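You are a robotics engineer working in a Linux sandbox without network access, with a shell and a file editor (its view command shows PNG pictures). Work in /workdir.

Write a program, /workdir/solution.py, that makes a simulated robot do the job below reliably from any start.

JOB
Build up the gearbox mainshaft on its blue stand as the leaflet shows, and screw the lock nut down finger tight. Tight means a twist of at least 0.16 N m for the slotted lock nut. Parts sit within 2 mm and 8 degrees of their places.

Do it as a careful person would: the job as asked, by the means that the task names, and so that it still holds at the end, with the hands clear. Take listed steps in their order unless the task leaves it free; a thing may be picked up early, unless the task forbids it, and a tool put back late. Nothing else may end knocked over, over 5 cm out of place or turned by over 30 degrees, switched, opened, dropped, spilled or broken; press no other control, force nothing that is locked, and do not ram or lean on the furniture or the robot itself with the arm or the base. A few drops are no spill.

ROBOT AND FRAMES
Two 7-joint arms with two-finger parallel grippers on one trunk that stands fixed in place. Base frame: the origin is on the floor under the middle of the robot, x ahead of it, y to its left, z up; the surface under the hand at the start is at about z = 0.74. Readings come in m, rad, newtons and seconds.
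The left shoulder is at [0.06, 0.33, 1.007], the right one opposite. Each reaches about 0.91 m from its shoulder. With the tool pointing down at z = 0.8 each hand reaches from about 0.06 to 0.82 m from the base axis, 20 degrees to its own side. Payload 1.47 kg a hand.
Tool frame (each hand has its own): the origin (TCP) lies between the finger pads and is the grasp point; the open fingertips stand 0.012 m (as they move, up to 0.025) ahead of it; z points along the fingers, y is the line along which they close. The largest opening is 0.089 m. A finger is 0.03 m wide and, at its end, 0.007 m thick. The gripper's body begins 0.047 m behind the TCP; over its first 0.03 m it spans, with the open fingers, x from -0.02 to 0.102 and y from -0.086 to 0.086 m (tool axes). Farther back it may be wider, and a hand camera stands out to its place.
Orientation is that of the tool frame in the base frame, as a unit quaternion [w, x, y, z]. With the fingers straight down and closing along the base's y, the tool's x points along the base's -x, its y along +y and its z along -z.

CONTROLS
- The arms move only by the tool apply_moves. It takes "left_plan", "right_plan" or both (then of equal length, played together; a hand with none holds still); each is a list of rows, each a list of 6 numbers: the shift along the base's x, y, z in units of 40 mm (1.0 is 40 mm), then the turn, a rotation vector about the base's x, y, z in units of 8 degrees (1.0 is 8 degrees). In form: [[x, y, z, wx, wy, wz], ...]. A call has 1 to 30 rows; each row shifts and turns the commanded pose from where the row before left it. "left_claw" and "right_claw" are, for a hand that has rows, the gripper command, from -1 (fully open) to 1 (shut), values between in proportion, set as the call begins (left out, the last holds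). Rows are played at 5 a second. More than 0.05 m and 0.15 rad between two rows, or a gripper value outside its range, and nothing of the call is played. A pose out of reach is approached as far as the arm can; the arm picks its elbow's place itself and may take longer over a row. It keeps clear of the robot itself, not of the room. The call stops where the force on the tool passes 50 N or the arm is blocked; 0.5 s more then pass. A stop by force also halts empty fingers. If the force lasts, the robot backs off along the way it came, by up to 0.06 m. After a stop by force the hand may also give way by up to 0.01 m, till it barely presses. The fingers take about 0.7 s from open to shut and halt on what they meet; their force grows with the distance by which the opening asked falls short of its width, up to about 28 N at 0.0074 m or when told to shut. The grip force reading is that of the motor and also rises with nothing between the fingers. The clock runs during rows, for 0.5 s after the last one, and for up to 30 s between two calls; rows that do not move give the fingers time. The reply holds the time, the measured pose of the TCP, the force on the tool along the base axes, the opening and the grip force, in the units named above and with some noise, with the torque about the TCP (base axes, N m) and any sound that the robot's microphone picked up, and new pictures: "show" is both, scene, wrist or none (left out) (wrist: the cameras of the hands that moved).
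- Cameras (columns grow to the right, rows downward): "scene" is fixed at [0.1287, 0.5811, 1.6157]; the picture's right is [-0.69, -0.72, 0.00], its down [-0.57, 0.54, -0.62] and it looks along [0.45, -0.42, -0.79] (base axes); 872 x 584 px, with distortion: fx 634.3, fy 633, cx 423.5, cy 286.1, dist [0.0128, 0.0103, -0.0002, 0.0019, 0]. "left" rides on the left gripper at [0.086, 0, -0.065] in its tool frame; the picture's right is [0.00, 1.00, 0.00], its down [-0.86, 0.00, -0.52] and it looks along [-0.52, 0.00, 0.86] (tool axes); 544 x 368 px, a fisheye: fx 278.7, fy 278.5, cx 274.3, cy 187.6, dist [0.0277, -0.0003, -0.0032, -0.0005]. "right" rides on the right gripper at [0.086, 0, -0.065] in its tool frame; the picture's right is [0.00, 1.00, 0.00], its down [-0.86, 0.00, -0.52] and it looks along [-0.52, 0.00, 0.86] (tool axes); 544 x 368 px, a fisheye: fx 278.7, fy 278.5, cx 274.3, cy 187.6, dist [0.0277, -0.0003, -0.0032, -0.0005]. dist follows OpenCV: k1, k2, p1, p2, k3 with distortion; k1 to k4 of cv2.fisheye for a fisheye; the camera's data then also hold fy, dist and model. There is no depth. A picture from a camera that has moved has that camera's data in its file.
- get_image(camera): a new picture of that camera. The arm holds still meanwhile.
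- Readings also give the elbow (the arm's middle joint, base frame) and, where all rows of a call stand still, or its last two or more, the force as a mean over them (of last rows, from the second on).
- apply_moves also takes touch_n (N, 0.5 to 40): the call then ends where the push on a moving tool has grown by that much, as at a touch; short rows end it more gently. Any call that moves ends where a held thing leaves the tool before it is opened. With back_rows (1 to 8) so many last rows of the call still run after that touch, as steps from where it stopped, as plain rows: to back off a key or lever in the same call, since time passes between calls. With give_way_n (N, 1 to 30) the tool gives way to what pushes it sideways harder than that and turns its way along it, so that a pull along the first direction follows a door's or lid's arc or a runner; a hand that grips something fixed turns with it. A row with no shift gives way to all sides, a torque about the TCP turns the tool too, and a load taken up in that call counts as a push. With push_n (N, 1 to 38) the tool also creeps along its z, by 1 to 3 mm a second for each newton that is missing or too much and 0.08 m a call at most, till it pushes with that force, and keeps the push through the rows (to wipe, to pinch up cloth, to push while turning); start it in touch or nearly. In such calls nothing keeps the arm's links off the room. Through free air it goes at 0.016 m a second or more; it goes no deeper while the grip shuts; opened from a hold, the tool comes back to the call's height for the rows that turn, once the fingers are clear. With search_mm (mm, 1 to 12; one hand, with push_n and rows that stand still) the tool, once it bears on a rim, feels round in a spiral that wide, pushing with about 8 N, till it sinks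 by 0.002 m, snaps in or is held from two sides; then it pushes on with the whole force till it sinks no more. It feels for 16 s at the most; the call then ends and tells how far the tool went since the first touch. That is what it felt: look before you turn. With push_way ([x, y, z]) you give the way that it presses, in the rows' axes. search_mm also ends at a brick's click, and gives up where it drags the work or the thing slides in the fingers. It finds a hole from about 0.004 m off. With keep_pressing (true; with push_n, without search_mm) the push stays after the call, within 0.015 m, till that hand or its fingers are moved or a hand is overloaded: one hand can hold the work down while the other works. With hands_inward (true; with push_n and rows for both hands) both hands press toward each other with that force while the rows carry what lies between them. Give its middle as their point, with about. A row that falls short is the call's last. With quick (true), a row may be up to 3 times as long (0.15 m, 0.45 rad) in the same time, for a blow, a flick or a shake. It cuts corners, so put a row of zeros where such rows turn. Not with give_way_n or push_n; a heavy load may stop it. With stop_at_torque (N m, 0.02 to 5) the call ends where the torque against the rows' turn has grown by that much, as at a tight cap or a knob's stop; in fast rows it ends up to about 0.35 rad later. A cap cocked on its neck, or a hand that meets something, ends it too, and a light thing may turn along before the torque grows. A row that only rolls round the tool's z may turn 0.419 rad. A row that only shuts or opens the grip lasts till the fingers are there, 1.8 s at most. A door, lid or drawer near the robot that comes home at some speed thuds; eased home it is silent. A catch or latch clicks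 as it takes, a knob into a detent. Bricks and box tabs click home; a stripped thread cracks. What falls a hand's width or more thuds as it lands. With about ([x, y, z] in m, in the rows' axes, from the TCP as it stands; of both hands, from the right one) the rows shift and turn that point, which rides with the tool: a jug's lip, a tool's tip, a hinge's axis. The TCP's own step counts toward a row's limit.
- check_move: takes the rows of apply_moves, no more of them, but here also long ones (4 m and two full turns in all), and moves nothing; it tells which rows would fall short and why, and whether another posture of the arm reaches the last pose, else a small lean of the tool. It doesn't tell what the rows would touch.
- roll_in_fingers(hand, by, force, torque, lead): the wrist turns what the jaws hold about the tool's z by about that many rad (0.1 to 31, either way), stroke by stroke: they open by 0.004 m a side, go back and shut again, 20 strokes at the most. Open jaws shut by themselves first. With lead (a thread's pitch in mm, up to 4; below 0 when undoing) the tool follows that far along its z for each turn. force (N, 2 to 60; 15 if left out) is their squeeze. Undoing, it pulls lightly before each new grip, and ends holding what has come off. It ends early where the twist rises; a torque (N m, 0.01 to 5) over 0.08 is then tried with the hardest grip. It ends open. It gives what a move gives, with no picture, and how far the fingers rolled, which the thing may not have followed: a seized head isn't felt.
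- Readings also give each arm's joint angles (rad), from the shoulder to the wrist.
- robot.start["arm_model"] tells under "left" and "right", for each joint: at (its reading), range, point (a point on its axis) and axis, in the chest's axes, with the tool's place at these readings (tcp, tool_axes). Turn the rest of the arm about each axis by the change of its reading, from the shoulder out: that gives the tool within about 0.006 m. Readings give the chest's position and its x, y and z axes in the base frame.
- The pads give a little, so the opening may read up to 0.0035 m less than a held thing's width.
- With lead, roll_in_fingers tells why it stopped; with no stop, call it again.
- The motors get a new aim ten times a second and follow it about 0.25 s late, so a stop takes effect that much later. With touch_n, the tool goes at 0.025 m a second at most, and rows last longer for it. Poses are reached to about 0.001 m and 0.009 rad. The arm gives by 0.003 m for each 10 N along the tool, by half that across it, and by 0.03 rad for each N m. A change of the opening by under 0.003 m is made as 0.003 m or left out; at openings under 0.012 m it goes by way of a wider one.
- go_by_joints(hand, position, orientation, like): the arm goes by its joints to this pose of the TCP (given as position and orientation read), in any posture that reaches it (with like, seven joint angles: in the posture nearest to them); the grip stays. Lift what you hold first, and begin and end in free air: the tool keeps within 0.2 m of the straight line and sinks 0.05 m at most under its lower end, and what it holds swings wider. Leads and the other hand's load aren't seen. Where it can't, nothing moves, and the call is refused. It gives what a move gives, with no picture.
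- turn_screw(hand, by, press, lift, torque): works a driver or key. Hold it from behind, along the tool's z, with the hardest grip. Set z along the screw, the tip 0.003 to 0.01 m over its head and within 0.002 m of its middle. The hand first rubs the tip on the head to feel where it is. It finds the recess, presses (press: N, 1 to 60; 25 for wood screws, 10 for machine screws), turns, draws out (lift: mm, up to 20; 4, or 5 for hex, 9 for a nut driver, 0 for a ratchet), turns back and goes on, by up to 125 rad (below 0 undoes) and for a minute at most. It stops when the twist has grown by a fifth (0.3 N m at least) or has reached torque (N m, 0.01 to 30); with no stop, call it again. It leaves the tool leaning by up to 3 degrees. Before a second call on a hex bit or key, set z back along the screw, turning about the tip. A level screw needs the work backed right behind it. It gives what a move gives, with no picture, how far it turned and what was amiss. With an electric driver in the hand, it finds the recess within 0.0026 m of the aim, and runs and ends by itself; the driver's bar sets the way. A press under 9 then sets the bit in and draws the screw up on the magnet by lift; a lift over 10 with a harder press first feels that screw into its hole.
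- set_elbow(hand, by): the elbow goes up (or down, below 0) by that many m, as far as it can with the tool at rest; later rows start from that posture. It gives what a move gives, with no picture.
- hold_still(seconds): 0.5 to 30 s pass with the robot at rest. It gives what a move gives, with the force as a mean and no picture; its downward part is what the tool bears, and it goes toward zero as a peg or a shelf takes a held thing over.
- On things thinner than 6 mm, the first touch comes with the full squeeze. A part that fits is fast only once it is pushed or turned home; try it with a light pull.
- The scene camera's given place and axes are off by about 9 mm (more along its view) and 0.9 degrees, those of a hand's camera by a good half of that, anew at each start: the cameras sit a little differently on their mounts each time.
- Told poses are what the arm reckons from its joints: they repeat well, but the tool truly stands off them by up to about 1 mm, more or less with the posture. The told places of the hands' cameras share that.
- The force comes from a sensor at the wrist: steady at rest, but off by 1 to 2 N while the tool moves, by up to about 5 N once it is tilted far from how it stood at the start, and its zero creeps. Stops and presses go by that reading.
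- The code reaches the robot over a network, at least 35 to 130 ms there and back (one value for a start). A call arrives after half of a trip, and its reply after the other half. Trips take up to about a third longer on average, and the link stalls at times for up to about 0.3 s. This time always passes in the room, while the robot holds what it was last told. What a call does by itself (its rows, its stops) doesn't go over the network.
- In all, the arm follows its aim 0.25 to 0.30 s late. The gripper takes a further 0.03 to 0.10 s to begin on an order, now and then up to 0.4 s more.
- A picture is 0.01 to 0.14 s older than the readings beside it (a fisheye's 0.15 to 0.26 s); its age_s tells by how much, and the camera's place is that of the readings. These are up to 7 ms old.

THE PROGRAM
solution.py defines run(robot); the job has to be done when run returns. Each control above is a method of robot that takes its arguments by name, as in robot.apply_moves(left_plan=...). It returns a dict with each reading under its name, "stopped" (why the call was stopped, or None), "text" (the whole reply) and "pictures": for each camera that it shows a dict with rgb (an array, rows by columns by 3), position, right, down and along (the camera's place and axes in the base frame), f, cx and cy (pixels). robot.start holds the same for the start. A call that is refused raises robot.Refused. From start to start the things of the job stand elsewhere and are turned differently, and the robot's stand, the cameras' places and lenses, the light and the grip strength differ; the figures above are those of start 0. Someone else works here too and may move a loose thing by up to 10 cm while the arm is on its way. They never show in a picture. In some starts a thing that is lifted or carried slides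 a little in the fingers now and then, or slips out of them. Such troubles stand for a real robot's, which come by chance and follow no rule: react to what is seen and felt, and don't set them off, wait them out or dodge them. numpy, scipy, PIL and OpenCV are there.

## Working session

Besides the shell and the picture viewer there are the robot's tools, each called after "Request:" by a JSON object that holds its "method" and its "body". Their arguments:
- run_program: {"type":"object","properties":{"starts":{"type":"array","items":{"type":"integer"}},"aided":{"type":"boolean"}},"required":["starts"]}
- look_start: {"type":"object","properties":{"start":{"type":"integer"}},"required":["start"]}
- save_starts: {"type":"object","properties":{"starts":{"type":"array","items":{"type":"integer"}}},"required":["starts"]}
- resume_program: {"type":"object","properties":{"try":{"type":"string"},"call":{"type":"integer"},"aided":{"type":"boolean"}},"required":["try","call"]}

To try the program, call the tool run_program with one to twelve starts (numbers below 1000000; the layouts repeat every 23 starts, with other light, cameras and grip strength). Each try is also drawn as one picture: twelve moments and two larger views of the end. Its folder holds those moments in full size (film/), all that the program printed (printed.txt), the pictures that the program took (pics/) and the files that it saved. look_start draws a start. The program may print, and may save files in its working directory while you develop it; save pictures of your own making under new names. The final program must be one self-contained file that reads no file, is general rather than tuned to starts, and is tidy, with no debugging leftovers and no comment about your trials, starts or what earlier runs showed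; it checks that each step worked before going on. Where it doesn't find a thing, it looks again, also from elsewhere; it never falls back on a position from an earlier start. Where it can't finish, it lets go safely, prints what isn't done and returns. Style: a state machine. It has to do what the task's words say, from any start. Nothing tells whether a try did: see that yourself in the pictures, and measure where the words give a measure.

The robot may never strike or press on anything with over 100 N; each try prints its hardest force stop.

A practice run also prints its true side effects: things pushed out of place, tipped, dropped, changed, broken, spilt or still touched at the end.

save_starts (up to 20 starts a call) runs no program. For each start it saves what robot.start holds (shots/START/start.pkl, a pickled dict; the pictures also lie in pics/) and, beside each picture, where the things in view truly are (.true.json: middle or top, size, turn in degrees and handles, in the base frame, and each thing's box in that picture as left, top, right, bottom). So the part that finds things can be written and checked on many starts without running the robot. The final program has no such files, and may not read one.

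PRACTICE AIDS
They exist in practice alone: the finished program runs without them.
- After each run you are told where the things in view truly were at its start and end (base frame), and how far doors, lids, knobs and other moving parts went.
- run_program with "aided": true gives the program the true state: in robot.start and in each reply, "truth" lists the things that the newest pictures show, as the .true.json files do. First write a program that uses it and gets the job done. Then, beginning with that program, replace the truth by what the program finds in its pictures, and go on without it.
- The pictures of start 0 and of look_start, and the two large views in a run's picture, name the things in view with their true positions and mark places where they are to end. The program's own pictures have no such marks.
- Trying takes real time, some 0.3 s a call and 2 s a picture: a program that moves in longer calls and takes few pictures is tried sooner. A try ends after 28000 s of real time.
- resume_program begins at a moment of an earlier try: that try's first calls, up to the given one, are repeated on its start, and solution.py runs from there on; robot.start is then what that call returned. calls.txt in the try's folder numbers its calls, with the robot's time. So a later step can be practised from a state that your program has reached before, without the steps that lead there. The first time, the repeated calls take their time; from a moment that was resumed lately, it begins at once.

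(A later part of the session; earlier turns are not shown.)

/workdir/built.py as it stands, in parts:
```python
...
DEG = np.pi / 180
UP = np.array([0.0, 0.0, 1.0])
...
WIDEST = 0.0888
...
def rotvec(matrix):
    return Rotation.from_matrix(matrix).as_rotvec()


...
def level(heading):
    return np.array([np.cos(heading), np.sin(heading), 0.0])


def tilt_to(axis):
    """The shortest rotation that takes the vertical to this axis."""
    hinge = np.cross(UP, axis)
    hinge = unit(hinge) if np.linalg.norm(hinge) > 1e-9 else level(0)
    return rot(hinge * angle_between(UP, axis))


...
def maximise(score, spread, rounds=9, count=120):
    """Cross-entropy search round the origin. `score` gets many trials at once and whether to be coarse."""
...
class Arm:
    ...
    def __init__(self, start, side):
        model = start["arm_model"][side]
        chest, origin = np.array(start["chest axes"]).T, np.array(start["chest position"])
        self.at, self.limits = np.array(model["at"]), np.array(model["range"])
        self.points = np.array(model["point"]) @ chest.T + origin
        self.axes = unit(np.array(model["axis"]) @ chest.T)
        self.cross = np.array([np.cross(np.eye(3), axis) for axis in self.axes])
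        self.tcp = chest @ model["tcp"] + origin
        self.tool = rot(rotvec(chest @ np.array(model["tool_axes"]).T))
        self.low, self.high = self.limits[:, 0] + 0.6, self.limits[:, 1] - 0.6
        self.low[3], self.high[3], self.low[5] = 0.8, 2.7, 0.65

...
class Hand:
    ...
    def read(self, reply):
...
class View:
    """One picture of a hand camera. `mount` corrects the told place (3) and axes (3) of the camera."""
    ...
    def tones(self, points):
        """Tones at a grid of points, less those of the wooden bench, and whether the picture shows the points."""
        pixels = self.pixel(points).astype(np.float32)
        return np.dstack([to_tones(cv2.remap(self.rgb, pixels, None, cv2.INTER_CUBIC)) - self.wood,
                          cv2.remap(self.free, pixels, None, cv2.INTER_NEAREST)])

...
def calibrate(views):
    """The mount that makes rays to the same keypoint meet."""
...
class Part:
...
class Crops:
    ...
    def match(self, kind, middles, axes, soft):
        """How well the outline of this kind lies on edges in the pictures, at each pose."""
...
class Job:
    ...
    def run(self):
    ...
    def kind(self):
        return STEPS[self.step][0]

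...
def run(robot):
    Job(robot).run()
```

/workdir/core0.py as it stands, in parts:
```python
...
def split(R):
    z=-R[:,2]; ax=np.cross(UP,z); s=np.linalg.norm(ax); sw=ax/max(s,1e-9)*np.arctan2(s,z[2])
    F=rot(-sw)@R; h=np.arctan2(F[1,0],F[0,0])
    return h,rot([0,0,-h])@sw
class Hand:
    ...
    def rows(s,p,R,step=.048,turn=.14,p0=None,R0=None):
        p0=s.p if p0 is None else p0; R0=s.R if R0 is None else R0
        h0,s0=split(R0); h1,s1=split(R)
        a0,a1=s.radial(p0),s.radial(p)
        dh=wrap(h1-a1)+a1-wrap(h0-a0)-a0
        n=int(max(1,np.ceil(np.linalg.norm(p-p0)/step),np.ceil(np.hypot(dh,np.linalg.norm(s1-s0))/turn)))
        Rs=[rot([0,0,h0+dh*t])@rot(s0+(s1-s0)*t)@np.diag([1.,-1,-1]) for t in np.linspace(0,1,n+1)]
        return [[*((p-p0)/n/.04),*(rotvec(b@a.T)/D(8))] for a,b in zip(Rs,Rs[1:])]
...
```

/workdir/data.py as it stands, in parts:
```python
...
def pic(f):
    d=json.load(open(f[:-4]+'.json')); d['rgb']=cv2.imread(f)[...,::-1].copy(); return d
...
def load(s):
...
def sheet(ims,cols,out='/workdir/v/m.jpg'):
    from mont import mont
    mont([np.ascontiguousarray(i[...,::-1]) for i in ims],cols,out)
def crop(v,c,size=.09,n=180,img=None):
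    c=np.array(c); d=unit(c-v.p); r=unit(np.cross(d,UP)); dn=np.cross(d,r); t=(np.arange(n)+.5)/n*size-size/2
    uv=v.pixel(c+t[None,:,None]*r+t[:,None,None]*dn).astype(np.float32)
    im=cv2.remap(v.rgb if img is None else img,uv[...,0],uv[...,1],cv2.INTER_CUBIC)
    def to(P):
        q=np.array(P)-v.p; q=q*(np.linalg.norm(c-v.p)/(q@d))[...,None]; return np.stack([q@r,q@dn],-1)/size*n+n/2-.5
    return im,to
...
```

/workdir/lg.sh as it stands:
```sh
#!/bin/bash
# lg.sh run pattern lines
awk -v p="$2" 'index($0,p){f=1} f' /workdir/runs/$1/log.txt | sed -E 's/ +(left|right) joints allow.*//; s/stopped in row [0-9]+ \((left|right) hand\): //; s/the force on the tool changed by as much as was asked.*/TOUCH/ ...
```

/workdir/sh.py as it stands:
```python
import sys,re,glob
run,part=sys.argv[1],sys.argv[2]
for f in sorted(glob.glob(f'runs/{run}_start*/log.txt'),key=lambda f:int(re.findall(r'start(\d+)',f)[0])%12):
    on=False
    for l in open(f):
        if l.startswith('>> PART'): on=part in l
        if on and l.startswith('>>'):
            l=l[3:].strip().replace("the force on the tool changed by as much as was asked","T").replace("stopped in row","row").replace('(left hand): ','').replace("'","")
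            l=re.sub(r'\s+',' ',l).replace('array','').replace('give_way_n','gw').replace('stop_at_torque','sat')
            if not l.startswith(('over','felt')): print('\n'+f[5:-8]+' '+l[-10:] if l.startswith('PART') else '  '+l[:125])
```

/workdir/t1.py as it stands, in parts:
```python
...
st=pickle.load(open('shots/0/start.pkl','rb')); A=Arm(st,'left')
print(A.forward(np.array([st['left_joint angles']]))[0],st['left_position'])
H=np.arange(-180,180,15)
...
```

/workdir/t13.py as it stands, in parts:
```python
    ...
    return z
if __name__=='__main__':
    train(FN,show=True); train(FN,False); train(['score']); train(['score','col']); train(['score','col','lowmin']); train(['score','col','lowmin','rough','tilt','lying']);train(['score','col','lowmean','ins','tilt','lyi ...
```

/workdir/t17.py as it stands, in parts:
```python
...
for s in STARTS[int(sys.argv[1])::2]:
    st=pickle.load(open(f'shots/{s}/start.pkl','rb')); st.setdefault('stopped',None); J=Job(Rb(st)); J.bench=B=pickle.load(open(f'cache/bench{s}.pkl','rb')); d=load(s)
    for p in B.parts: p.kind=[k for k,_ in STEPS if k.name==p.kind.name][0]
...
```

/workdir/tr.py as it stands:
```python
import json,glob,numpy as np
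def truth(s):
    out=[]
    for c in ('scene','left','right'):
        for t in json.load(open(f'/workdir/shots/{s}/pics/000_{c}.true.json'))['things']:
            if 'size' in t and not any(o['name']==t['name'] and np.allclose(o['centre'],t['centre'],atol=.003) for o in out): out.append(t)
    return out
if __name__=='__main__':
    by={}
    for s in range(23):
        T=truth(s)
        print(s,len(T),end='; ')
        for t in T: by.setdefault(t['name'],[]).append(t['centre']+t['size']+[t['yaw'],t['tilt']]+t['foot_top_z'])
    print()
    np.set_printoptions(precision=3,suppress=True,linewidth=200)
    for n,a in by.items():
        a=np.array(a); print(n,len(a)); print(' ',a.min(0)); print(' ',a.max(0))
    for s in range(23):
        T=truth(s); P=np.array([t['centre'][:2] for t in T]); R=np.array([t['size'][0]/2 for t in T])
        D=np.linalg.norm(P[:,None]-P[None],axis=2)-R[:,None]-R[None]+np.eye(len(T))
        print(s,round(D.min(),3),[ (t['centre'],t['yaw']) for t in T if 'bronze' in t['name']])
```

```bash
cd /workdir; sed -i 's/if not l.startswith((.over.,.felt.)): print/l=re.sub(r"(as was asked|the commanded pose|head).*?(?= F|$)","",l).replace("turn 10 ","").replace("TRUE ((","").replace("),","");\n            if not l.startswith(("over","felt","end","excess")): print/' sh.py; python3 sh.py 021 hub | cut -c1-110; ./lg.sh 021_start10 '== gauge' 24 170 | tail -16
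```

```text
021_start0  variant 0
  touch foot [-0.5 -0.4 72. ] tilt 0.1  F [-0.4 -0.5 -0.1] 
  touch [-0.3, -0.5, 72. ] tilt, 0, yaw, 107.0)
  push 4 {} foot [-0.4 0. 70.8] tilt 0.0  F [-0.4 -1.4 2.1]
  push 4 {} foot [-1.2 -0. 64.1] tilt 0.3  F [-3.5 0.2 -0.6]
  push 4 {} foot [-1.3 -0.2 59.7] tilt 0.4  F [-3.7 -0.1 -1.1]
  push 4 {} foot [-1.4 -0.1 55.2] tilt 0.4  F [-3.2 -0.2 -0.2]
  push 4 {} foot [-1.6 -0.2 53.2] tilt 0.5  F [-3.8 -0.2 1.6]
  push 4 {} foot [-1.3 -0.5 48.6] tilt 0.3  F [-3. -0.6 -0.1]
  push 4 {} foot [-1.7 -0.2 44.1] tilt 0.3  F [-3.2 -0.8 -0.9]
  released [-1.3, -0.5, 0. ] tilt, 0, yaw, 179.0)

021_start1  variant 1
  touch foot [ 0.7 -0.2 72.9] tilt 0.3  F [-0.1 -0.4 0. ] 
  touch [ 1.9, -1.3, 73. ] tilt, 0, yaw, -153.0)
  push 8 {} foot [-0.2 1.4 63.6] tilt 0.3  F [-1.4 2.5 -0.8]
  push 8 {} foot [-0.2 1.1 53. ] tilt 0.2  F [-3.1 3.6 0.8]
  push 8 {} foot [-0.3 1.3 41.4] tilt 0.3  F [-1.1 2.4 -2. ]
  push 8 {} foot [-0.1 0.8 27.1] tilt 0.1  F [-1.7 2.5 -1.4]
  push 8 {} foot [-0.1 0.6 15.5] tilt 0.2  F [-0.8 1.3 2. ]
  push 8 {} foot [ 0.3 0.4 15.9] tilt 0.3  F [-2. 1.6 5.9]
  push 8 {} foot [ 0.2 -0. 15.8] tilt 0.3  F [-2.1 1.6 6.3]
  released [ 0.9, 0.7, 16. ] tilt, 0, yaw, -83.0)

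021_start2  variant 2
  touch foot [-0.2 -1. 72.3] tilt 0.1  F [-0.2 0.4 -1.7] 
  touch [-0.5, -1.7, 73. ] tilt, 6, yaw, -93.0)
  push 14 {} foot [ 0.4 0.5 52.1] tilt 0.4  F [ 3.8 0.3 -0.6]
  push 14 {} foot [ 0.4 0.7 35.3] tilt 0.3  F [ 3.8 0.9 -1.5]
  push 14 {} foot [ 0.3 0.5 17.4] tilt 0.3  F [ 2.9 1. -0.9]
  push 14 {} foot [0.5 0.1 5.9] tilt 0.3  F [3.1 1.9 0.6]
  released [ 0.5, -0.7, 0. ] tilt, 0, yaw, -59.0)

021_start3  variant 3
  touch foot [ 0.7 -0.1 72.2] tilt 0.2  F [-0.4 0.7 -2. ] 
  touch [ 1.1, -2.4, 73. ] tilt, 8, yaw, 45.0)
  push 4 {gw: 2} foot [ 0.8 0.7 67. ] tilt 0.0  F [ 0.6 1.1 -1.2]
  push 4 {gw: 2} foot [ 0.7 1.8 61.6] tilt 0.3  F [1. 2.1 0.4]
  push 4 {gw: 2} foot [ 0.9 -0.8 60.5] tilt 0.2  F [-0.8 -2.6 1.9]
  push 4 {gw: 2} foot [ 0.9 -0.2 58.9] tilt 0.4  F [-0.1 -2.6 -0.3]
  push 4 {gw: 2} foot [ 0.9 -0.1 54.6] tilt 0.0  F [-1. -1.5 -1.6]
  push 4 {gw: 2} foot [ 0.9 -0.4 48.7] tilt 0.0  F [-1. -1.7 -2.3]
  push 4 {gw: 2} foot [ 1. -0.5 42.3] tilt 0.0  F [-4.4 -1.7 1. ]
  released [ 1.1, -0.4, 0. ] tilt, 0, yaw, 121.0)

021_start4  variant 4
  touch foot [ 0.9 -0.4 12.6] tilt 0.3  F [-0.5 0.4 0.8] 
  touch [ 0.7, -0.6, 14. ] tilt, 0, yaw, -58.0)
  push 8 {gw: 2} foot [ 0.7 -0.4 13.8] tilt 0.2  F [-2.9 1.3 6.4]
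  push 8 {gw: 2} foot [ 0.7 -0. 12.6] tilt 0.3  F [-2.8 1.1 7.5]
  push 8 {gw: 2} foot [ 0.5 -0.2 12.4] tilt 0.4  F [ 0.6 -0.3 5.9]
  push 8 {gw: 2} foot [ 0.6 0. 12.5] tilt 0.2  F [-0.8 0. 7.3]
  push 8 {gw: 2} foot [ 0.3 0.2 10.1] tilt 0.1  F [ 1.9 -1. 3. ]
  push 8 {gw: 2} foot [0.4 0.5 5.1] tilt 0.4  F [ 4.3 -1.6 -0.7]
  released [ 0.7, -0.6, 0. ] tilt, 0, yaw, 0.0)

021_start5  variant 5
  touch foot [ 0.9 -1.7 70.5] tilt 0.4  F [ 1.8 -3. -0.3] 
  touch [ 0.5, -1.1, 71. ] tilt, 1, yaw, 13.0)
  push 14 {gw: 2} foot [ 1. -1.9 50.3] tilt 0.3  F [ 0.3 -2.5 -1.9]
  push 14 {gw: 2} foot [ 1.3 -1.8 29.2] tilt 0.2  F [-0.5 -1.4 -0.8]
  push 14 {gw: 2} foot [ 1.4 -1.8 15.6] tilt 0.1  F [-6. 1.6 10.7]
  push 14 {gw: 2} foot [ 1. -1.5 11.4] tilt 0.5  F [-0.7 -0.2 8.8]
  push 14 {gw: 2} foot [ 1.6 -2.1 -3.3] tilt 0.6  F [0.3 0.6 4.3]
  released [ 0.5, -2.1, 0. ] tilt, 0, yaw, 62.0)

021_start6  variant 6
  touch foot [ 1.2 -0.2 39.7] tilt 0.2  F [ 2.2 -0.2 -2.3] 
  touch [ 0.6, -0.7, 40. ] tilt, 1, yaw, 96.0)
  push 4 {gw: 1} foot [ 1.3 -0. 31.8] tilt 0.4  F [-1.5 0.6 -0.5]
  push 4 {gw: 1} foot [ 1.3 0.2 24.3] tilt 0.2  F [ 0. 0.3 -1.6]
  push 4 {gw: 1} foot [ 1.2 -0.1 15.6] tilt 0.1  F [-0.9 0.3 -1.2]
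  push 4 {gw: 1} foot [ 1. -0.2 14.9] tilt 0.5  F [0.7 0.9 2.8]
  push 4 {gw: 1} foot [ 0.9 -0. 15.3] tilt 0.4  F [0.1 0.5 2.6]
  push 4 {gw: 1} foot [ 0.9 0. 15.3] tilt 0.4  F [-0.9 0.2 3.7]
  push 4 {gw: 1} foot [ 0.8 -0.1 15. ] tilt 0.1  F [-1.3 -0.6 0.6]
  released [ 0.6, -0.7, 0. ] tilt, 0, yaw, -179.0)
  TROUBLE a move fell short: out of reach

021_start7  variant 7
  touch foot [ 0.3 0.2 73. ] tilt 0.4  F [-2.7 2. -2.6] 
  touch [ 0.5, -0.1, 73. ] tilt, 0, yaw, -91.0)
  push 8 {gw: 1} foot [ 0.1 1.2 73. ] tilt 0.2  F [-4.5 3.4 5.9]
  push 8 {gw: 1} foot [-1.4 -0.2 65.6] tilt 0.4  F [-1.9 -0.4 -4.9]
  push 8 {gw: 1} foot [-1.5 -0.5 44. ] tilt 0.2  F [-1.8 1.9 -4. ]
  push 8 {gw: 1} foot [-1.5 -0.6 21.9] tilt 0.1  F [-1. 2.3 -4.3]
  push 8 {gw: 1} foot [-1. -0.9 10.9] tilt 0.4  F [-0.1 1.8 2.3]
  push 8 {gw: 1} foot [-0.9 -0.3 11.3] tilt 0.5  F [-1.2 2. 5.8]
  push 8 {gw: 1} foot [-0.8 -0.7 11.6] tilt 0.7  F [-0.4 0.9 7.1]
  released [-1.5, -1.1, 16. ] tilt, 0, yaw, -25.0)

021_start8  variant 8
  touch foot [ 0.2 -0.2 14.3] tilt 0.2  F [ 0.6 -2.1 0.1] 
  touch [ 0.4, 0.1, 14. ] tilt, 0, yaw, 113.0)
  push 14 {gw: 1} foot [ 0.1 -0.1 4.7] tilt 0.0  F [-0.4 -1. 2.9]
  released [0.4, 0.1, 0. ] tilt, 0, yaw, 120.0)

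021_start33  variant 9
  touch foot [ 0.5 0.8 72.1] tilt 0.5  F [ 2.6 1.2 -4.2] 
  touch [ 0.4, -1.6, 72. ] tilt, 8, yaw, -168.0)
  push 4 {sat: 0.15} foot [ 1. 2. 65.7] tilt 0.9  F [1.8 2.2 0.7]
  push 4 {sat: 0.15} foot [ 0.6 2.3 62.8] tilt 0.4  F [ 0.8 0.9 -2.1] eft hand): the torque grew by the amount
  push 4 {sat: 0.15} foot [ 0.3 2.2 61.7] tilt 0.3  F [ 0.7 0.5 -2.6] eft hand): the torque grew by the amount
  push 4 {sat: 0.15} foot [ 0.3 2.3 54. ] tilt 0.4  F [ 0.9 -0.1 -3.4]
  push 4 {sat: 0.15} foot [ 0.1 1.9 46.6] tilt 0.2  F [-3.1 0.1 3.4]
  push 4 {sat: 0.15} foot [-0. 1.8 40.6] tilt 0.2  F [-2.5 -1.3 -1.6]
  push 4 {sat: 0.15} foot [-0.3 1.6 33.3] tilt 0.2  F [-2.8 -1.9 -2. ]
  released [1.4, 0.4, 0. ] tilt, 0, yaw, -120.0)

021_start47 variant 11
  touch foot [-0.1 0.3 73. ] tilt 0.1  F [ 0.3 -0.4 -0.4] 
  touch [ 0.3, -0.7, 73. ] tilt, 0, yaw, -154.0)
  push 14 {sat: 0.15} foot [ 0.1 1.6 72.5] tilt 0.2  F [-5. 2.7 11.9]
  push 14 {sat: 0.15} foot [-0.5 1.7 72. ] tilt 0.1  F [-7.4 3.2 11.8]
  push 14 {sat: 0.15} foot [-1.7 0.3 60.4] tilt 0.0  F [-2.8 0.2 -2.4]
  push 14 {sat: 0.15} foot [-2.4 -0.4 43.3] tilt 0.2  F [-2.1 -1.3 -2.5]
  push 14 {sat: 0.15} foot [-2.5 -0.6 24.3] tilt 0.2  F [-4.1 -1.7 -0.3]
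  push 14 {sat: 0.15} foot [-2.1 -1.1 14.3] tilt 0.4  F [-8.8 0.1 11.2]
  push 14 {sat: 0.15} foot [-1.8 -1.2 14.2] tilt 0.3  F [-8.1 1. 12.2]
  released [-0.7, -0.7, 16. ] tilt, 0, yaw, -83.0)
  #45 t=83.8 [-0.2, 0.8, -19.5, 0.0, 0.1, 0.4], 'n': 2} -> p=[0.6459 0.1805 0.9559] w=0.0890 F=[-0.4  0.3 -1.4] T=[-0.19 -0.03  0.03] 
  #46 t=84.6 [-0.0, -0.7, -0.4, -0.0, 0.1, -0.1], 'n': 1} -> p=[0.646  0.1806 0.9554] w=0.0890 F=[-0.5  0.5 -1.5] T=[-0.21 -0.03  0.03] 
  #47 t=85.4 [-0.1, -0.8, -0.1, 0.1, -0.4, -0.2], 'n': 1} -> p=[0.646  0.1791 0.9555] w=0.0890 F=[-0.1  0.4 -1.4] T=[-0.18  0.01 -0.02] 
  #48 t=86.5 l hold_s {'seconds': 0.5} -> p=[0.6461 0.1793 0.9554] w=0.0890 F=[ 0.   0.6 -1.2] T=[-0.19  0.01 -0.02] 
  #49 image left (pic 14)
  #50 t=87.3 [-1.3, 0.1, -0.1, -0.1, 0.2, -0.3], 'n': 1} -> p=[0.6448 0.1791 0.9557] w=0.0890 F=[-0.2  0.6 -1.3] T=[-0.19 -0.01  0.01] 
  #51 t=88.4 l hold_s {'seconds': 0.5} -> p=[0.6449 0.1792 0.9557] w=0.0890 F=[-0.3  0.6 -1.3] T=[-0.2  -0.02  0.02] 
  #52 image left (pic 15)
  #53 t=89.3 [0.0, 0.0, 0.0], 'n': 1} -> p=[0.6449 0.1792 0.9557] w=0.0890 F=[-0.1  0.5 -1.3] T=[-0.19  0.    0.  ] 
  #54 t=90.7 [3.9, 9.7, -10.9, -13.9, 2.7, 0.1], 'n': 4} -> p=[0.649  0.188  0.9448] w=0.0890 F=[ 0.   0.4 -1.9] T=[-0.27  0.03 -0.02] 
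  #55 t=91.7 [-0.1, 0.6, -0.0, 0.2, -0.1, 0.2], 'n': 1} -> p=[0.6482 0.1896 0.9444] w=0.0890 F=[ 0.   0.6 -1.8] T=[-0.27  0.04 -0.01] 
  #56 t=92.5 [0.5, -0.5, 0.3, 0.1, -0.1, 0.1], 'n': 1} -> p=[0.6489 0.189  0.9446] w=0.0890 F=[-0.2  0.9 -1.8] T=[-0.29  0.02  0.01] 
  #57 t=94.1 {'left_claw': 0.32432432432432434, 'd': [0.0, 0.0, 0.0], 'n': 1} -> p=[0.6489 0.189  0.9446] w=0.0294 F=[ 0.1  0.6 -1.9] T=[-0.28  0.04 -0.03] 
  #58 t=96.2 {'touch_n': 8, 'd': [-0.1, -0.1, -141.3, -0.3, 0.1, -0.4], 'n': 29} -> p=[0.6487 0.1888 0.9211] w=0.0301 F=[-0.4  0.6 -1.4] T=[-0.22  0.    0.03] TOUCH
!! gauge_shaft: the shaft's collar is not where it was expected
!! gauge_shaft: the shaft's collar is not where it was expected
```

```bash
cd /workdir; python3 sh.py 021 sleeve | cut -c1-100; ./lg.sh 021_start0 'PART ball' 40 170 | tail -11;  ./lg.sh 021_start6 'PART ball' 40 170 | grep -B7 -m1 '!!'
```

```text
021_start0  variant 0
  touch foot [-0.6 0.2 8.2] tilt 0.3  F [-0.3 -0.9 -1.3] 
  touch [ 0.7, -0.5, 16.9] tilt, 0, yaw, 106.0)
  push 4 {} foot [-0.9 0. 7.2] tilt 0.2  F [-4.8 -0.1 2.7]
  released [ 0.7, -0.5, 15.9] tilt, 3, yaw, 116.0)

021_start1  variant 1
  touch foot [ 0.6 -0.3 30.8] tilt 0.2  F [ 0.4 0.1 -0.5] 
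  touch [-0.1, -1.3, 31.9] tilt, 3, yaw, 17.0)
  push 8 {} foot [ 1. -0.4 28.4] tilt 0.3  F [-0.2 -0.3 3.1]
  push 8 {} foot [-0.3 0.1 21.4] tilt 0.3  F [ 0. 0. -1.2]
  push 8 {} foot [1.1 1.6 9.1] tilt 0.4  F [ 3.5 0.4 -0.7]
  push 8 {} foot [2.5 0.2 3. ] tilt 0.5  F [5. 0. 4.5]
  released [ -1.1, 1.7, -39.1] tilt, 3, yaw, 79.0)

021_start2  variant 2
  touch foot [ 0.1 -0.3 10.8] tilt 0.5  F [0.2 0.5 0. ] 
  touch [ 0.5, -1.7, 15.9] tilt, 1, yaw, -163.0)
  push 14 {} foot [ 1.2 -0.3 10.7] tilt 0.3  F [-3.7 1.1 12.3]
  push 14 {} foot [-0.7 1.7 -3.4] tilt 0.4  F [-5.1 5.1 7.4]
  released [ 1.5, 0.3, -39.1] tilt, 2, yaw, -155.0)

021_start3  variant 3
  touch foot [ 1. -0.7 0.3] tilt 0.4  F [ 2.5 -1. -0.6]
  touch [ 1.1, -0.4, -0.1] tilt, 0, yaw, 90.0)
  released [ 1.1, 0.6, -39.1] tilt, 1, yaw, 94.0)

021_start4  variant 4
  touch foot [ 0.5 -0.7 7. ] tilt 0.1  F [-0.1 -0.1 -0.2] 
  touch [ 0.7, 1.4, 15.9] tilt, 0, yaw, 96.0)
  released [ 1.7, 1.4, 15.9] tilt, 4, yaw, 95.0)

021_start5  variant 5
  touch foot [ 0.8 -1.7 10.7] tilt 0.4  F [ 3.2 -2.6 -1.2] 
  touch [ 0.5, -1.1, 10.9] tilt, 2, yaw, 9.0)
  push 14 {gw: 2} foot [ 1.2 -0.8 -7. ] tilt 0.3  F [ 1.4 -0.7 0.8]
  released [ -0.5, -1.1, -39.1] tilt, 2, yaw, 15.0)

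021_start6  variant 6
  touch foot [ 0.6 -1.6 13.7] tilt 0.2  F [ 2.1 -1.9 0.3] 
  touch [ 0.6, 0.3, 13.9] tilt, 0, yaw, 14.0)
  push 4 {gw: 1} foot [ 1.3 -0.2 15.6] tilt 0.3  F [-0.5 1.1 3.9]
  push 4 {gw: 1} foot [ 0.8 -1.3 14. ] tilt 0.5  F [ 1.4 -1.4 -0.5]
  push 4 {gw: 1} foot [ 1.7 -0.4 15.5] tilt 0.5  F [ 1. -0.5 3. ]
  push 4 {gw: 1} foot [ 1.2 -1.4 13. ] tilt 0.6  F [-0.2 1.4 -0.4]
  push 4 {gw: 1} foot [ 2. -0.8 15.7] tilt 0.2  F [0.9 0.7 3.5]
  push 4 {gw: 1} foot [ 1.6 -1.3 11.7] tilt 0.6  F [-0.3 0.4 1. ]
  push 4 {gw: 1} foot [ 2. -1.2 10.6] tilt 0.6  F [-1.9 -1.4 3.2]
  released [ 1.6, 6.3, -36.1] tilt, 20, yaw, 90.0)
  TROUBLE a move fell short: out of reach

021_start7  variant 7
  touch foot [-0. 0. 22.1] tilt 0.2  F [-2.3 1.9 -2.9] 
  touch [ 0.5, -1.1, 31.9] tilt, 3, yaw, -80.0)
  push 8 {gw: 1} foot [-0.3 -0.2 21.5] tilt 0.4  F [-4.5 2.3 5.7]
  push 8 {gw: 1} foot [-1.7 0.6 12.2] tilt 0.1  F [-1.5 2. -3.9]
  push 8 {gw: 1} foot [-1.3 0.5 4.5] tilt 0.9  F [-3.2 2.2 7.1]
  released [ -1.5, -0.1, -39.1] tilt, 1, yaw, -48.0)

021_start8  variant 8
  touch foot [ 0.2 0.3 16.1] tilt 0.0  F [ 0.2 -1.6 -0.2] 
  touch [ 0.4, 1.1, 15.9] tilt, 0, yaw, -2.0)
  push 14 {gw: 1} foot [ 1.5 0.6 15.7] tilt 0.2  F [-1.1 -1.3 11.6]
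  push 14 {gw: 1} foot [ 0.8 -1.8 2.8] tilt 0.6  F [-2.6 -2.4 8.4]
  released [ 2.4, 1.1, -39.1] tilt, 3, yaw, 0.0)

021_start33  variant 9
  TROUBLE it has moved

021_start47 variant 11
  touch foot [-0.4 -0.9 32.8] tilt 0.3  F [-0.1 -0.3 0.1] 
  touch [ 0.3, 0.3, 31.9] tilt, 0, yaw, 14.0)
  push 14 {sat: 0.15} foot [-0.5 -0.7 32.3] tilt 0.3  F [-1.3 -0.6 0.1] eft hand): the torque grew b
  push 14 {sat: 0.15} foot [-1.4 -1. 17.3] tilt 0.4  F [-1.2 -1.5 -1.9]
  push 14 {sat: 0.15} foot [ 0.6 1.4 16.6] tilt 1.1  F [-0.2 -0.9 -0.9] eft hand): the torque grew b
  push 14 {sat: 0.15} foot [ 0.4 1.6 16.2] tilt 1.7  F [-0.3 -0.4 0.5] eft hand): the torque grew by
  push 14 {sat: 0.15} foot [ 0.3 1.3 16.2] tilt 2.3  F [-0.2 -0.2 0.1] eft hand): the torque grew by
  push 14 {sat: 0.15} foot [-0. 1.2 15.3] tilt 3.0  F [-0.3 -0.6 -0.1] eft hand): the torque grew by
  push 14 {sat: 0.15} foot [-0.7 1.3 15.5] tilt 3.5  F [ 0.6 -0.6 -0.2] eft hand): the torque grew b
  released [-0.7, 3.3, 14.9] tilt, 9, yaw, 56.0)
  #229 t=316.9 l go_by_ {} -> p=[0.7312 0.1361 0.8245] w=0.0556 F=[-0.1  0.2 -0.3] T=[ 0.02 -0.02  0.  ] 
  #230 t=317.9 [-0.0, -0.1, -24.7, 0.1, 0.2, -0.1], 'n': 2} -> p=[0.7311 0.1361 0.8006] w=0.0556 F=[-0.2  0.1  0.2] T=[-0.02 -0.01 -0.02] 
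  #231 t=319.9 {'touch_n': 5, 'd': [0.1, -0.1, -30.8, -0.2, -0.1, -0.2], 'n': 7} -> p=[0.7313 0.1359 0.7697] w=0.0556 F=[ 0.1 -0.4 -0.2] T=[ 0.06 -0.01  0.04] 
  #232 t=321.0 {'left_claw': 1.0, 'd': [0.0, 0.0, 0.0], 'n': 1} -> p=[0.7311 0.1362 0.7692] w=0.0396 F=[-0.3  0.   0. ] T=[ 0.02 -0.05 -0.02] 
  #233 t=322.6 [-0.0, 0.0, 55.0], 'n': 7} -> p=[0.7306 0.1363 0.8064] w=0.0000 F=[-0.1 -0.2 -0.4] T=[ 0.06 -0.02  0.01] the held thing left the tool; the commanded pose i
!! pick: the ball bearing slipped out of the fingers
>> TROUBLE the ball bearing slipped out of the fingers
  #234 t=323.6 {'left_claw': 0.7297297297297297, 'd': [0.0, 0.0, 0.0], 'n': 1} -> p=[0.7306 0.1364 0.8065] w=0.0120 F=[ 0.1  0.  -0.4] T=[ 0.05 -0.01  0.02] 
  #235 t=324.5 [0.0, 0.0, 20.7], 'n': 2} -> p=[0.7307 0.1366 0.8268] w=0.0120 F=[-0.1  0.  -0.4] T=[ 0.04 -0.03  0.  ] 
  #236 t=325.9 {'left_claw': -1.0, 'd': [0.0, 0.0, 0.0], 'n': 1} -> p=[0.7308 0.1366 0.8272] w=0.0888 F=[-0.3 -0.1 -0.1] T=[ 0.03 -0.03 -0.02] 
END t=326 cpu=38 real=471
```

```bash
cd /workdir; for p in hub sleeve "small gear" bearing; do grep -h "in hand.*$p" runs/021_*/log.txt | sed -E 's/.*score ([-0-9.]+) \| err (\[[^]]*\]) true tilt ([0-9]+).*/\1\2t\3/' | tr -s ' ' | tr '\n' ' '; echo; done; grep -h '   tip' runs/021_*/log.txt | cut -c1-60
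cat > rl.py <<'E'
"""Helpers to load pictures of a dev run."""
from data import *
import re
def run_views(d):
    """All left views of a run, calibrated on the first 13, with the log text before each."""
    fs=sorted(glob.glob(d+'/pics/*left.png'),key=lambda f:int(f.split('/')[-1].split('_')[0]))[1:]
    L=open(d+'/log.txt').read().split('\n'); idx=[i for i,l in enumerate(L) if ' image left' in l]
    cf=d+'/mount.pkl'
    if not os.path.exists(cf):
        n=sum(i<[k for k,l in enumerate(L) if l.startswith('   found')][0] for i in idx)
        pickle.dump(calibrate([View(pic(f),np.zeros(6),WIDEST) for f in fs[:n]]),open(cf,'wb'))
    m=pickle.load(open(cf,'rb'))
    class Lazy:
        def __init__(s,f,i):
            s.f,s.i=f,i; s.before=L[max(0,i-3):i]; s.after=L[i+1:i+4]; s.state=[l for l in L[:i] if l.startswith('==')][-1]
        def view(s): return View(pic(s.f),m,float(re.findall(r' w=([0-9.]+)',L[s.i-1])[0]))
    return [Lazy(f,i) for f,i in zip(fs,idx)],L
def vec(s): return np.array([float(x) for x in s.split()])
def ring(im,to,c,r,col,axis=UP):
    P=np.array([level(t) for t in np.arange(24)*15*DEG])@tilt_to(axis).T*r+c
    for q in to(P): cv2.circle(im,(int(q[0]*16),int(q[1]*16)),14,col,-1,cv2.LINE_AA,4)
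E
cat > t19.py <<'E'
from rl import *
ims=[]
for d in sorted(glob.glob('runs/021_*')):
    V,L=run_views(d); v=[x for x in V if 'gauge' in x.state][1].view()
    l=[l for l in L if l.startswith('   tip')]
    tip=vec(re.findall(r'\[([^]]*)\]',l[0])[0]) if l else np.array([.644,.177,.9165])
    im,to=crop(v,tip,.04,300); ring(im,to,tip,.0075,(255,0,0)); cv2.putText(im,d[14:],(5,20),0,.6,(0,255,0),2); ims.append(im)
    print(d[14:],(v.p-tip).round(3),end='; ')
sheet(ims,4)
E
OMP_NUM_THREADS=1 python3 t19.py
```

```text
0.21[0.3 0.1 0.1]t0 0.18[-0.9 0.7 -0.4]t0 0.20[ 0.2 1. -0.3]t0 0.21[0.5 2.5 0.1]t1 0.19[0. 2.2 0.6]t0 0.24[-0.1 -0.3 -1. ]t1 0.23[-0.5 0.7 0.4]t0 0.17[ 1.1 -0.6 0. ]t0 0.28[1. 0.4 0.5]t0 0.23[ 0. 0.7 -0.3]t0 0.20[-0.7 -0.6 0.3]t0 
0.27[-1. 1.1 -8.7]t0 0.15[ 0.3 0.7 -0.2]t2 0.20[-0.7 1.8 -4.7]t0 0.19[-0.2 -0.6 0.1]t1 0.25[-0.9 -1.2 -8.4]t0 0.17[-0.8 -0.8 1.1]t1 0.15[ 1. -0.3 0.1]t1 0.17[ 0.1 -1.4 -0.1]t0 0.28[-0.5 1.6 -9.3]t3 0.11[-0.6 -1. 0.6]t0 
0.28[-0.1 0.7 0.1]t0 0.26[ 0.2 0.2 -0.3]t1 0.26[-0.5 0.5 0.8]t1 0.28[-0.8 0.8 -0.5]t0 0.28[ 0.2 -0.1 -0.6]t0 0.23[-0. 1.4 -0.5]t0 0.26[ 0. -2.2 0.3]t9 0.27[-0.8 0.5 0.1]t0 0.27[ 0.1 0.3 -0.6]t1 
0.35[ 0.2 0.1 -0.1]t1 0.32[ 0.8 0.2 -0.7]t0 0.34[-0.5 0.8 0.8]t2 0.33[-0.6 0.9 -0.2]t0 0.32[ 0.1 -0.4 -0.1]t0 0.36[-0.5 0.6 -0.1]t1 0.36[-0.5 -0.4 0. ]t0 
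   tip [0.6413 0.1775 0.9165] heading -100.0 feel 0.00049552
   tip [0.6391 0.1263 0.9165] heading -100.0 feel 0.00033193
   tip [0.6395 0.1777 0.9165] heading -100.0 feel 0.00021032
   tip [0.6389 0.1774 0.9165] heading -100.0 feel 8.15817112
   tip [0.6386 0.1766 0.9165] heading -100.0 feel -0.0004738
   tip [0.6393 0.1276 0.9165] heading -100.0 feel -0.0002470
   tip [0.6407 0.1277 0.9165] heading -100.0 feel 9.34513624
   tip [0.6395 0.0791 0.9165] heading -100.0 feel -0.0001033
   tip [0.6394 0.0777 0.9165] heading -100.0 feel 0.00081029
   tip [0.6415 0.1781 0.9165] heading -100.0 feel 0.00017517
   tip [0.6396 0.2769 0.9165] heading -100.0 feel 0.00067638
0 [-0.005 -0.002  0.154]; 1 [0.002 0.006 0.151]; 10 [ 0.001 -0.002  0.134]; 2 [0.008 0.007 0.147]; 3 [0.005 0.007 0.152]; 33 [0.004 0.003 0.15 ]; 4 [0.006 0.006 0.14 ]; 47 [-0.005  0.     0.145]; 5 [-0.001 -0.004  0.141]; 6 [ 0.004 -0.004  0.151]; 7 [-0.005  0.     0.145]; 8 [-0.004  0.009  0.153]; 
```

View /workdir/v/m.jpg

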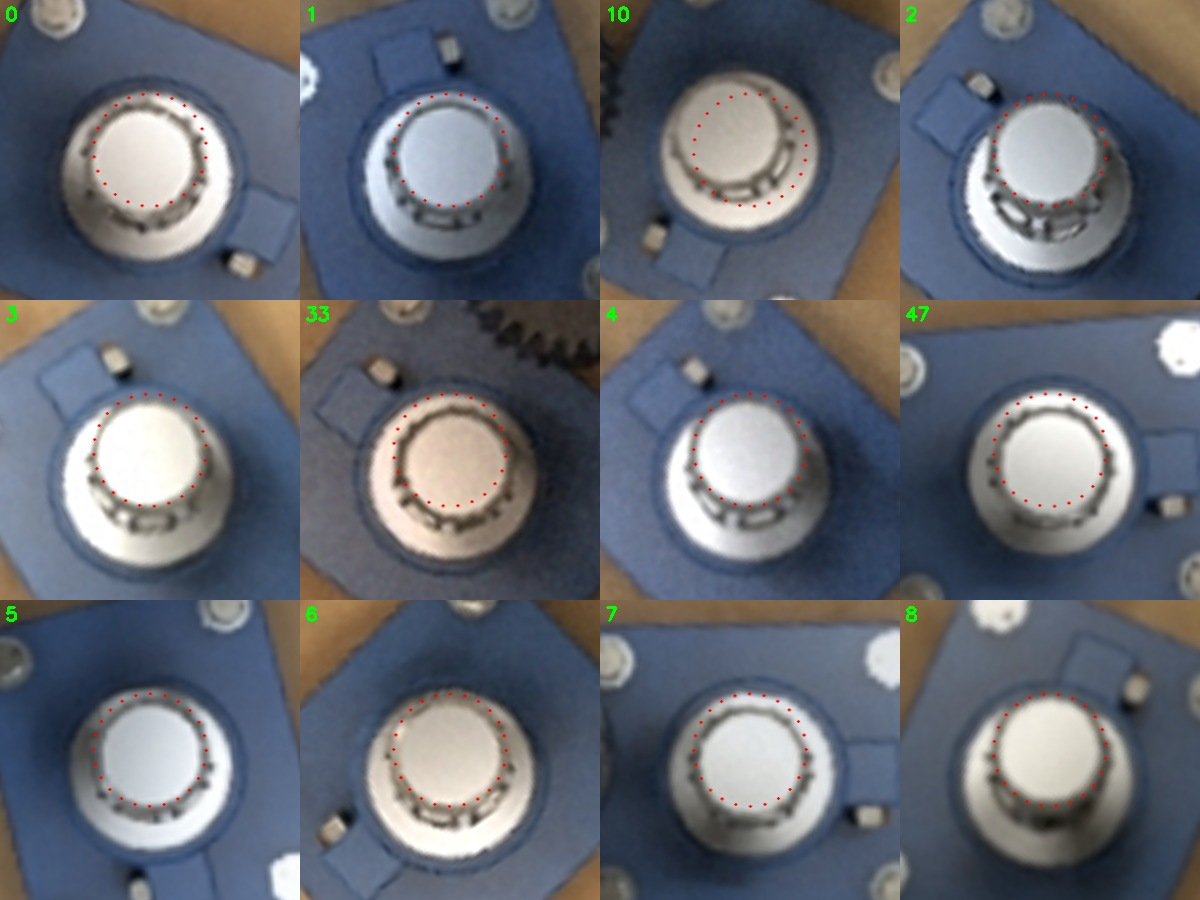

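```bash
cd /workdir; cat > t20.py <<'E'
from rl import *
for s in (0,1,2,3,4,5,6,10):
    st=pickle.load(open(f'shots/{s}/start.pkl','rb')); R=Rotation.from_quat(np.roll(st['left_orientation'],-1)).as_matrix(); c=st['pictures']['left']
    print(s,R.T@(np.array(c['position'])-st['left_position']),rotvec(LENS_AXES.T@R.T@np.array([c['right'],c['down'],c['along']]).T)/DEG,c['f'])
K={k.name:k for k,_ in STEPS}; rows={}
for d in [f'runs/021_start{s}' for s in (1,2,3,33,4,8)]:
    V,L=run_views(d)
    for x in V:
        m=re.match(r'   in hand (.*) at \[([^]]*)\].*err \[([^]]*)\]',x.after[0])
        if not m: continue
        k=K[m[1]]; c=vec(m[2]); e=vec(m[3])*MM; v=x.view(); top=c-UP*e[2]+UP*k.height/2
        im,to=crop(v,top,k.diameter*1.25,230)
        for r in k.rims[:2]: ring(im,to,c+UP*k.height/2,r,(255,0,0))
        cv2.putText(im,d[14:],(5,20),0,.6,(0,255,0),2); rows.setdefault(k.name,[]).append(im)
sheet([i for r in rows.values() for i in r+[r[0]*0]*(6-len(r))],6)
E
OMP_NUM_THREADS=1 python3 t20.py
```

```text
0 [ 0.087  0.    -0.064] [ 0.    -0.036  0.025] 278.7
1 [ 0.087 -0.    -0.064] [-0.029 -0.002  0.009] 278.7
2 [ 0.086 -0.    -0.064] [-0.04  -0.076  0.015] 278.7
3 [ 0.086  0.001 -0.064] [-0.024  0.018 -0.007] 278.7
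4 [ 0.087 -0.    -0.064] [ 0.005 -0.038  0.023] 278.7
5 [ 0.086  0.    -0.064] [0.023 0.02  0.092] 278.7
6 [ 0.086 -0.    -0.064] [-0.06   0.002  0.133] 278.7
10 [ 0.086 -0.    -0.064] [-0.095 -0.042  0.001] 278.7
```

View /workdir/v/m.jpg

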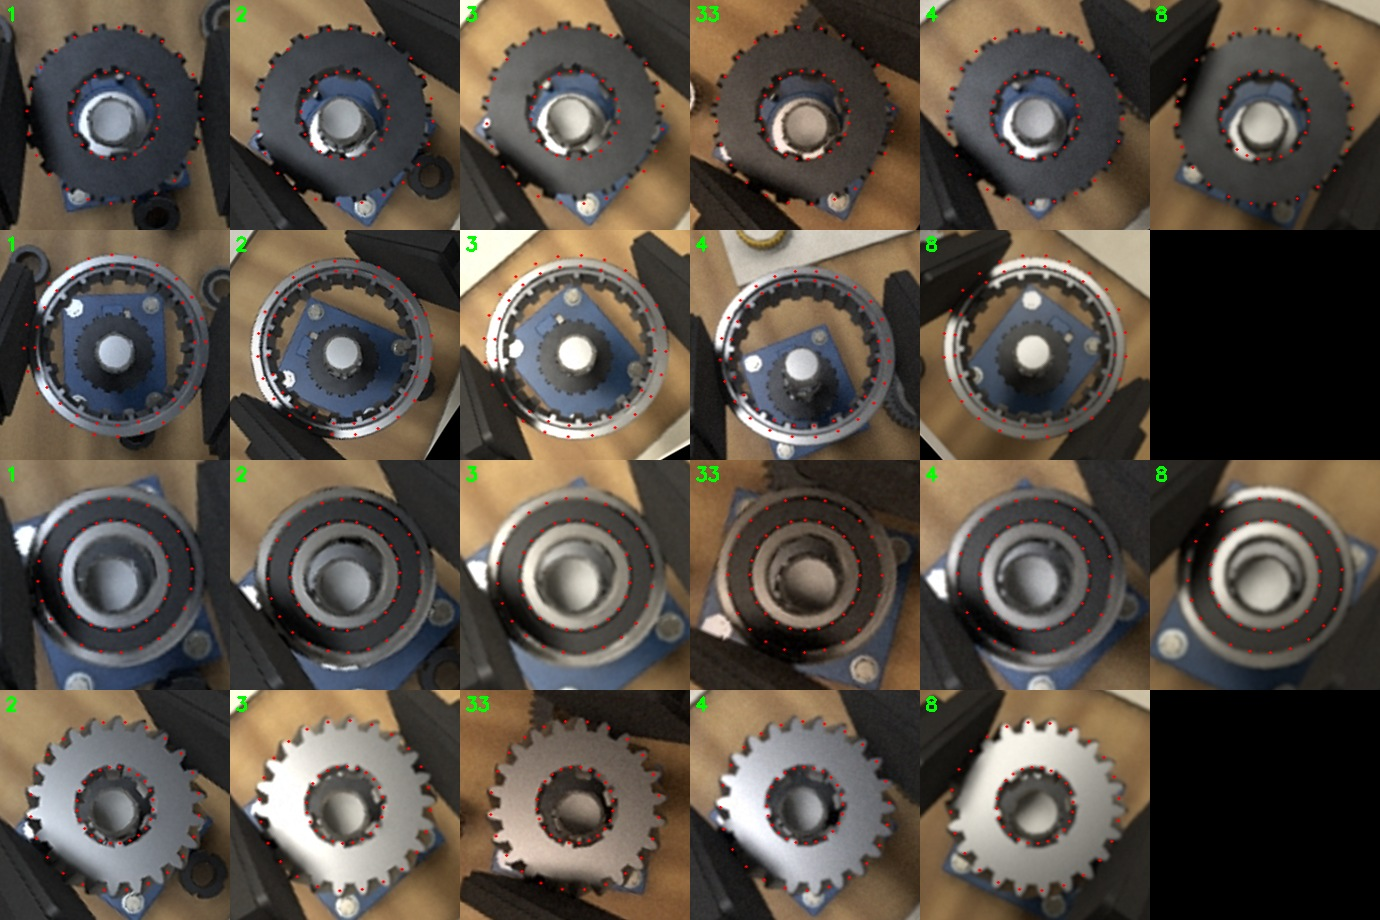

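```bash
cd /workdir; cat > t21.py <<'E'
from rl import *
def centred(view, part, spans, reach):
    top, across = part.middle + part.axis * part.kind.height / 2, tilt_to(part.axis)[:, :2].T
    cell=0.25*MM
    half = int((max(b for a,b in spans) + 3*reach) / cell)
    plane = view.tones(top + cell * (np.moveaxis(np.indices((2*half+1,)*2), 0, -1) - half) @ across)
    gx, gy = np.gradient(cv2.GaussianBlur(plane[..., :3] * np.float32([1, 1.3, 2]), (0, 0), 1.2), axis=(0, 1))
    tensor = np.dstack([(gx*gx).sum(2), 2*(gx*gy).sum(2), (gy*gy).sum(2), plane[..., 3]])
    turns = np.arange(96) * np.pi / 48; c, s = np.float32([np.cos(turns), np.sin(turns)])
    radii = np.float32(np.hstack([np.arange(a, b, cell) for a, b in spans]) / cell)
    def score(trials, soft):
        xs, ys = (np.float32(half + trials[:, k, None, None] / cell + radii[:, None] * w).reshape(-1, 96) for k, w in enumerate((c, s)))
        t = cv2.remap(tensor, ys, xs, cv2.INTER_LINEAR)
        e = np.sqrt(np.maximum(t[..., 0]*c*c + t[..., 1]*c*s + t[..., 2]*s*s, 0)); e = e / (e + 0.05)
        prof = ((e * t[..., 3]).sum(1) / (t[..., 3].sum(1) + 8)).reshape(len(trials), -1)
        return (prof ** 3).mean(1)
    v, best = maximise(score, [reach, reach], 6, 60)
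    return Part(part.kind, part.middle + best @ across, part.axis, v)
K={k.name:k for k,_ in STEPS}; rows={}; E={}
def spans(k): return [(k.bore/2-1.5*MM,k.diameter/2+1.5*MM)]
if __name__=='__main__':
  for d in sorted(glob.glob('runs/02[01]_*')):
    V,L=run_views(d)
    g=[x for x in V if 'gauge' in x.state]; o=[]
    for x in g:
        t=centred(x.view(),Part(SHAFT_TIP,np.array([.64,round(x.view().p[1]*20-.54)/20+.027,.9165-.009]),UP),[(.005,.008)],.0015); o.append(t.middle[:2]*1e3)
    print(d[5:],o[0].round(1),(o[1]-o[0]).round(2),round(t.score,2),end=' | '); toff=o[1]-[640,round(o[1][1]/50-.54)*50+27]
    for x in V:
        m=re.match(r'   in hand (.*) at \[([^]]*)\].*err \[([^]]*)\] true tilt (\d+)',x.after[0])
        if not m or int(m[4])>3 or 'thread' not in x.state: continue
        k=K[m[1]]; c=vec(m[2]); e=vec(m[3])*MM; v=x.view(); tr=c-e
        t0=time.process_time(); p=centred(v,Part(k,tr+[.001,-.001,0],UP),spans(k),.0015); dt=time.process_time()-t0
        E.setdefault(k.name,[]).append(((p.middle-tr)[:2]*1e3-toff).round(1).tolist())
        im,to=crop(v,p.middle+UP*k.height/2,k.diameter*1.25,200)
        for r in k.rims[:2]: ring(im,to,p.middle+UP*k.height/2,r,(255,0,0))
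        cv2.putText(im,d[14:],(5,20),0,.6,(0,255,0),2); rows.setdefault(k.name,[]).append(im)
  print(dt)
  for k,e in E.items(): print(k,e)
  sheet([i for k,r in rows.items() for i in r[:7 if len(r)>5 else 2]],7)
E
OMP_NUM_THREADS=1 python3 t21.py
```

```text
020_start0 [639.2 177.4] [0.18 0.  ] 0.14 | 020_start1 [639.4 127.3] [ 0.19 -0.16] 0.13 | 021_start0 [639.3 177.6] [0.24 0.21] 0.13 | 021_start1 [639.6 127.1] [0.09 0.05] 0.13 | 021_start10 [640.2 178.1] [-0.05 -0.19] 0.11 | 021_start2 [640.2 177.2] [-0.12  0.3 ] 0.15 | 021_start3 [639.7 177.7] [-0.25  0.05] 0.12 | 021_start33 [639.6 178.7] [ 0.24 -0.3 ] 0.17 | 021_start4 [639.9 127.4] [-0.07  0.09] 0.14 | 021_start47 [638.9 127.5] [-0.01 -0.06] 0.14 | 021_start5 [639.6  78.1] [-0.02  0.24] 0.12 | 021_start6 [640.2  76.9] [-0.27  0.23] 0.08 | 021_start7 [639.7 177.9] [-0.01  0.02] 0.13 | 021_start8 [639.9 276.9] [-0.29 -0.02] 0.15 | 0.039844134000000864
bronze thrust washer [[0.2, 0.5], [0.1, 0.1]]
large needle bearing [[0.2, 1.3], [0.1, -0.7]]
large gear [[-0.2, -0.1], [0.0, -0.2]]
brass synchro ring [[-0.3, 0.4], [0.2, 0.2]]
splined hub [[-0.5, 0.4], [-0.6, -0.1]]
grooved sleeve [[-0.2, 0.3], [-0.8, -0.5]]
small needle bearing [[-0.5, -0.3]]
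medium gear [[-0.0, -0.1]]
black spacer [[-0.6, 0.4]]
small gear [[-0.5, 0.2]]
ball bearing [[-0.5, -0.6], [0.2, -0.0], [0.1, -0.3], [0.1, -0.3]]
```

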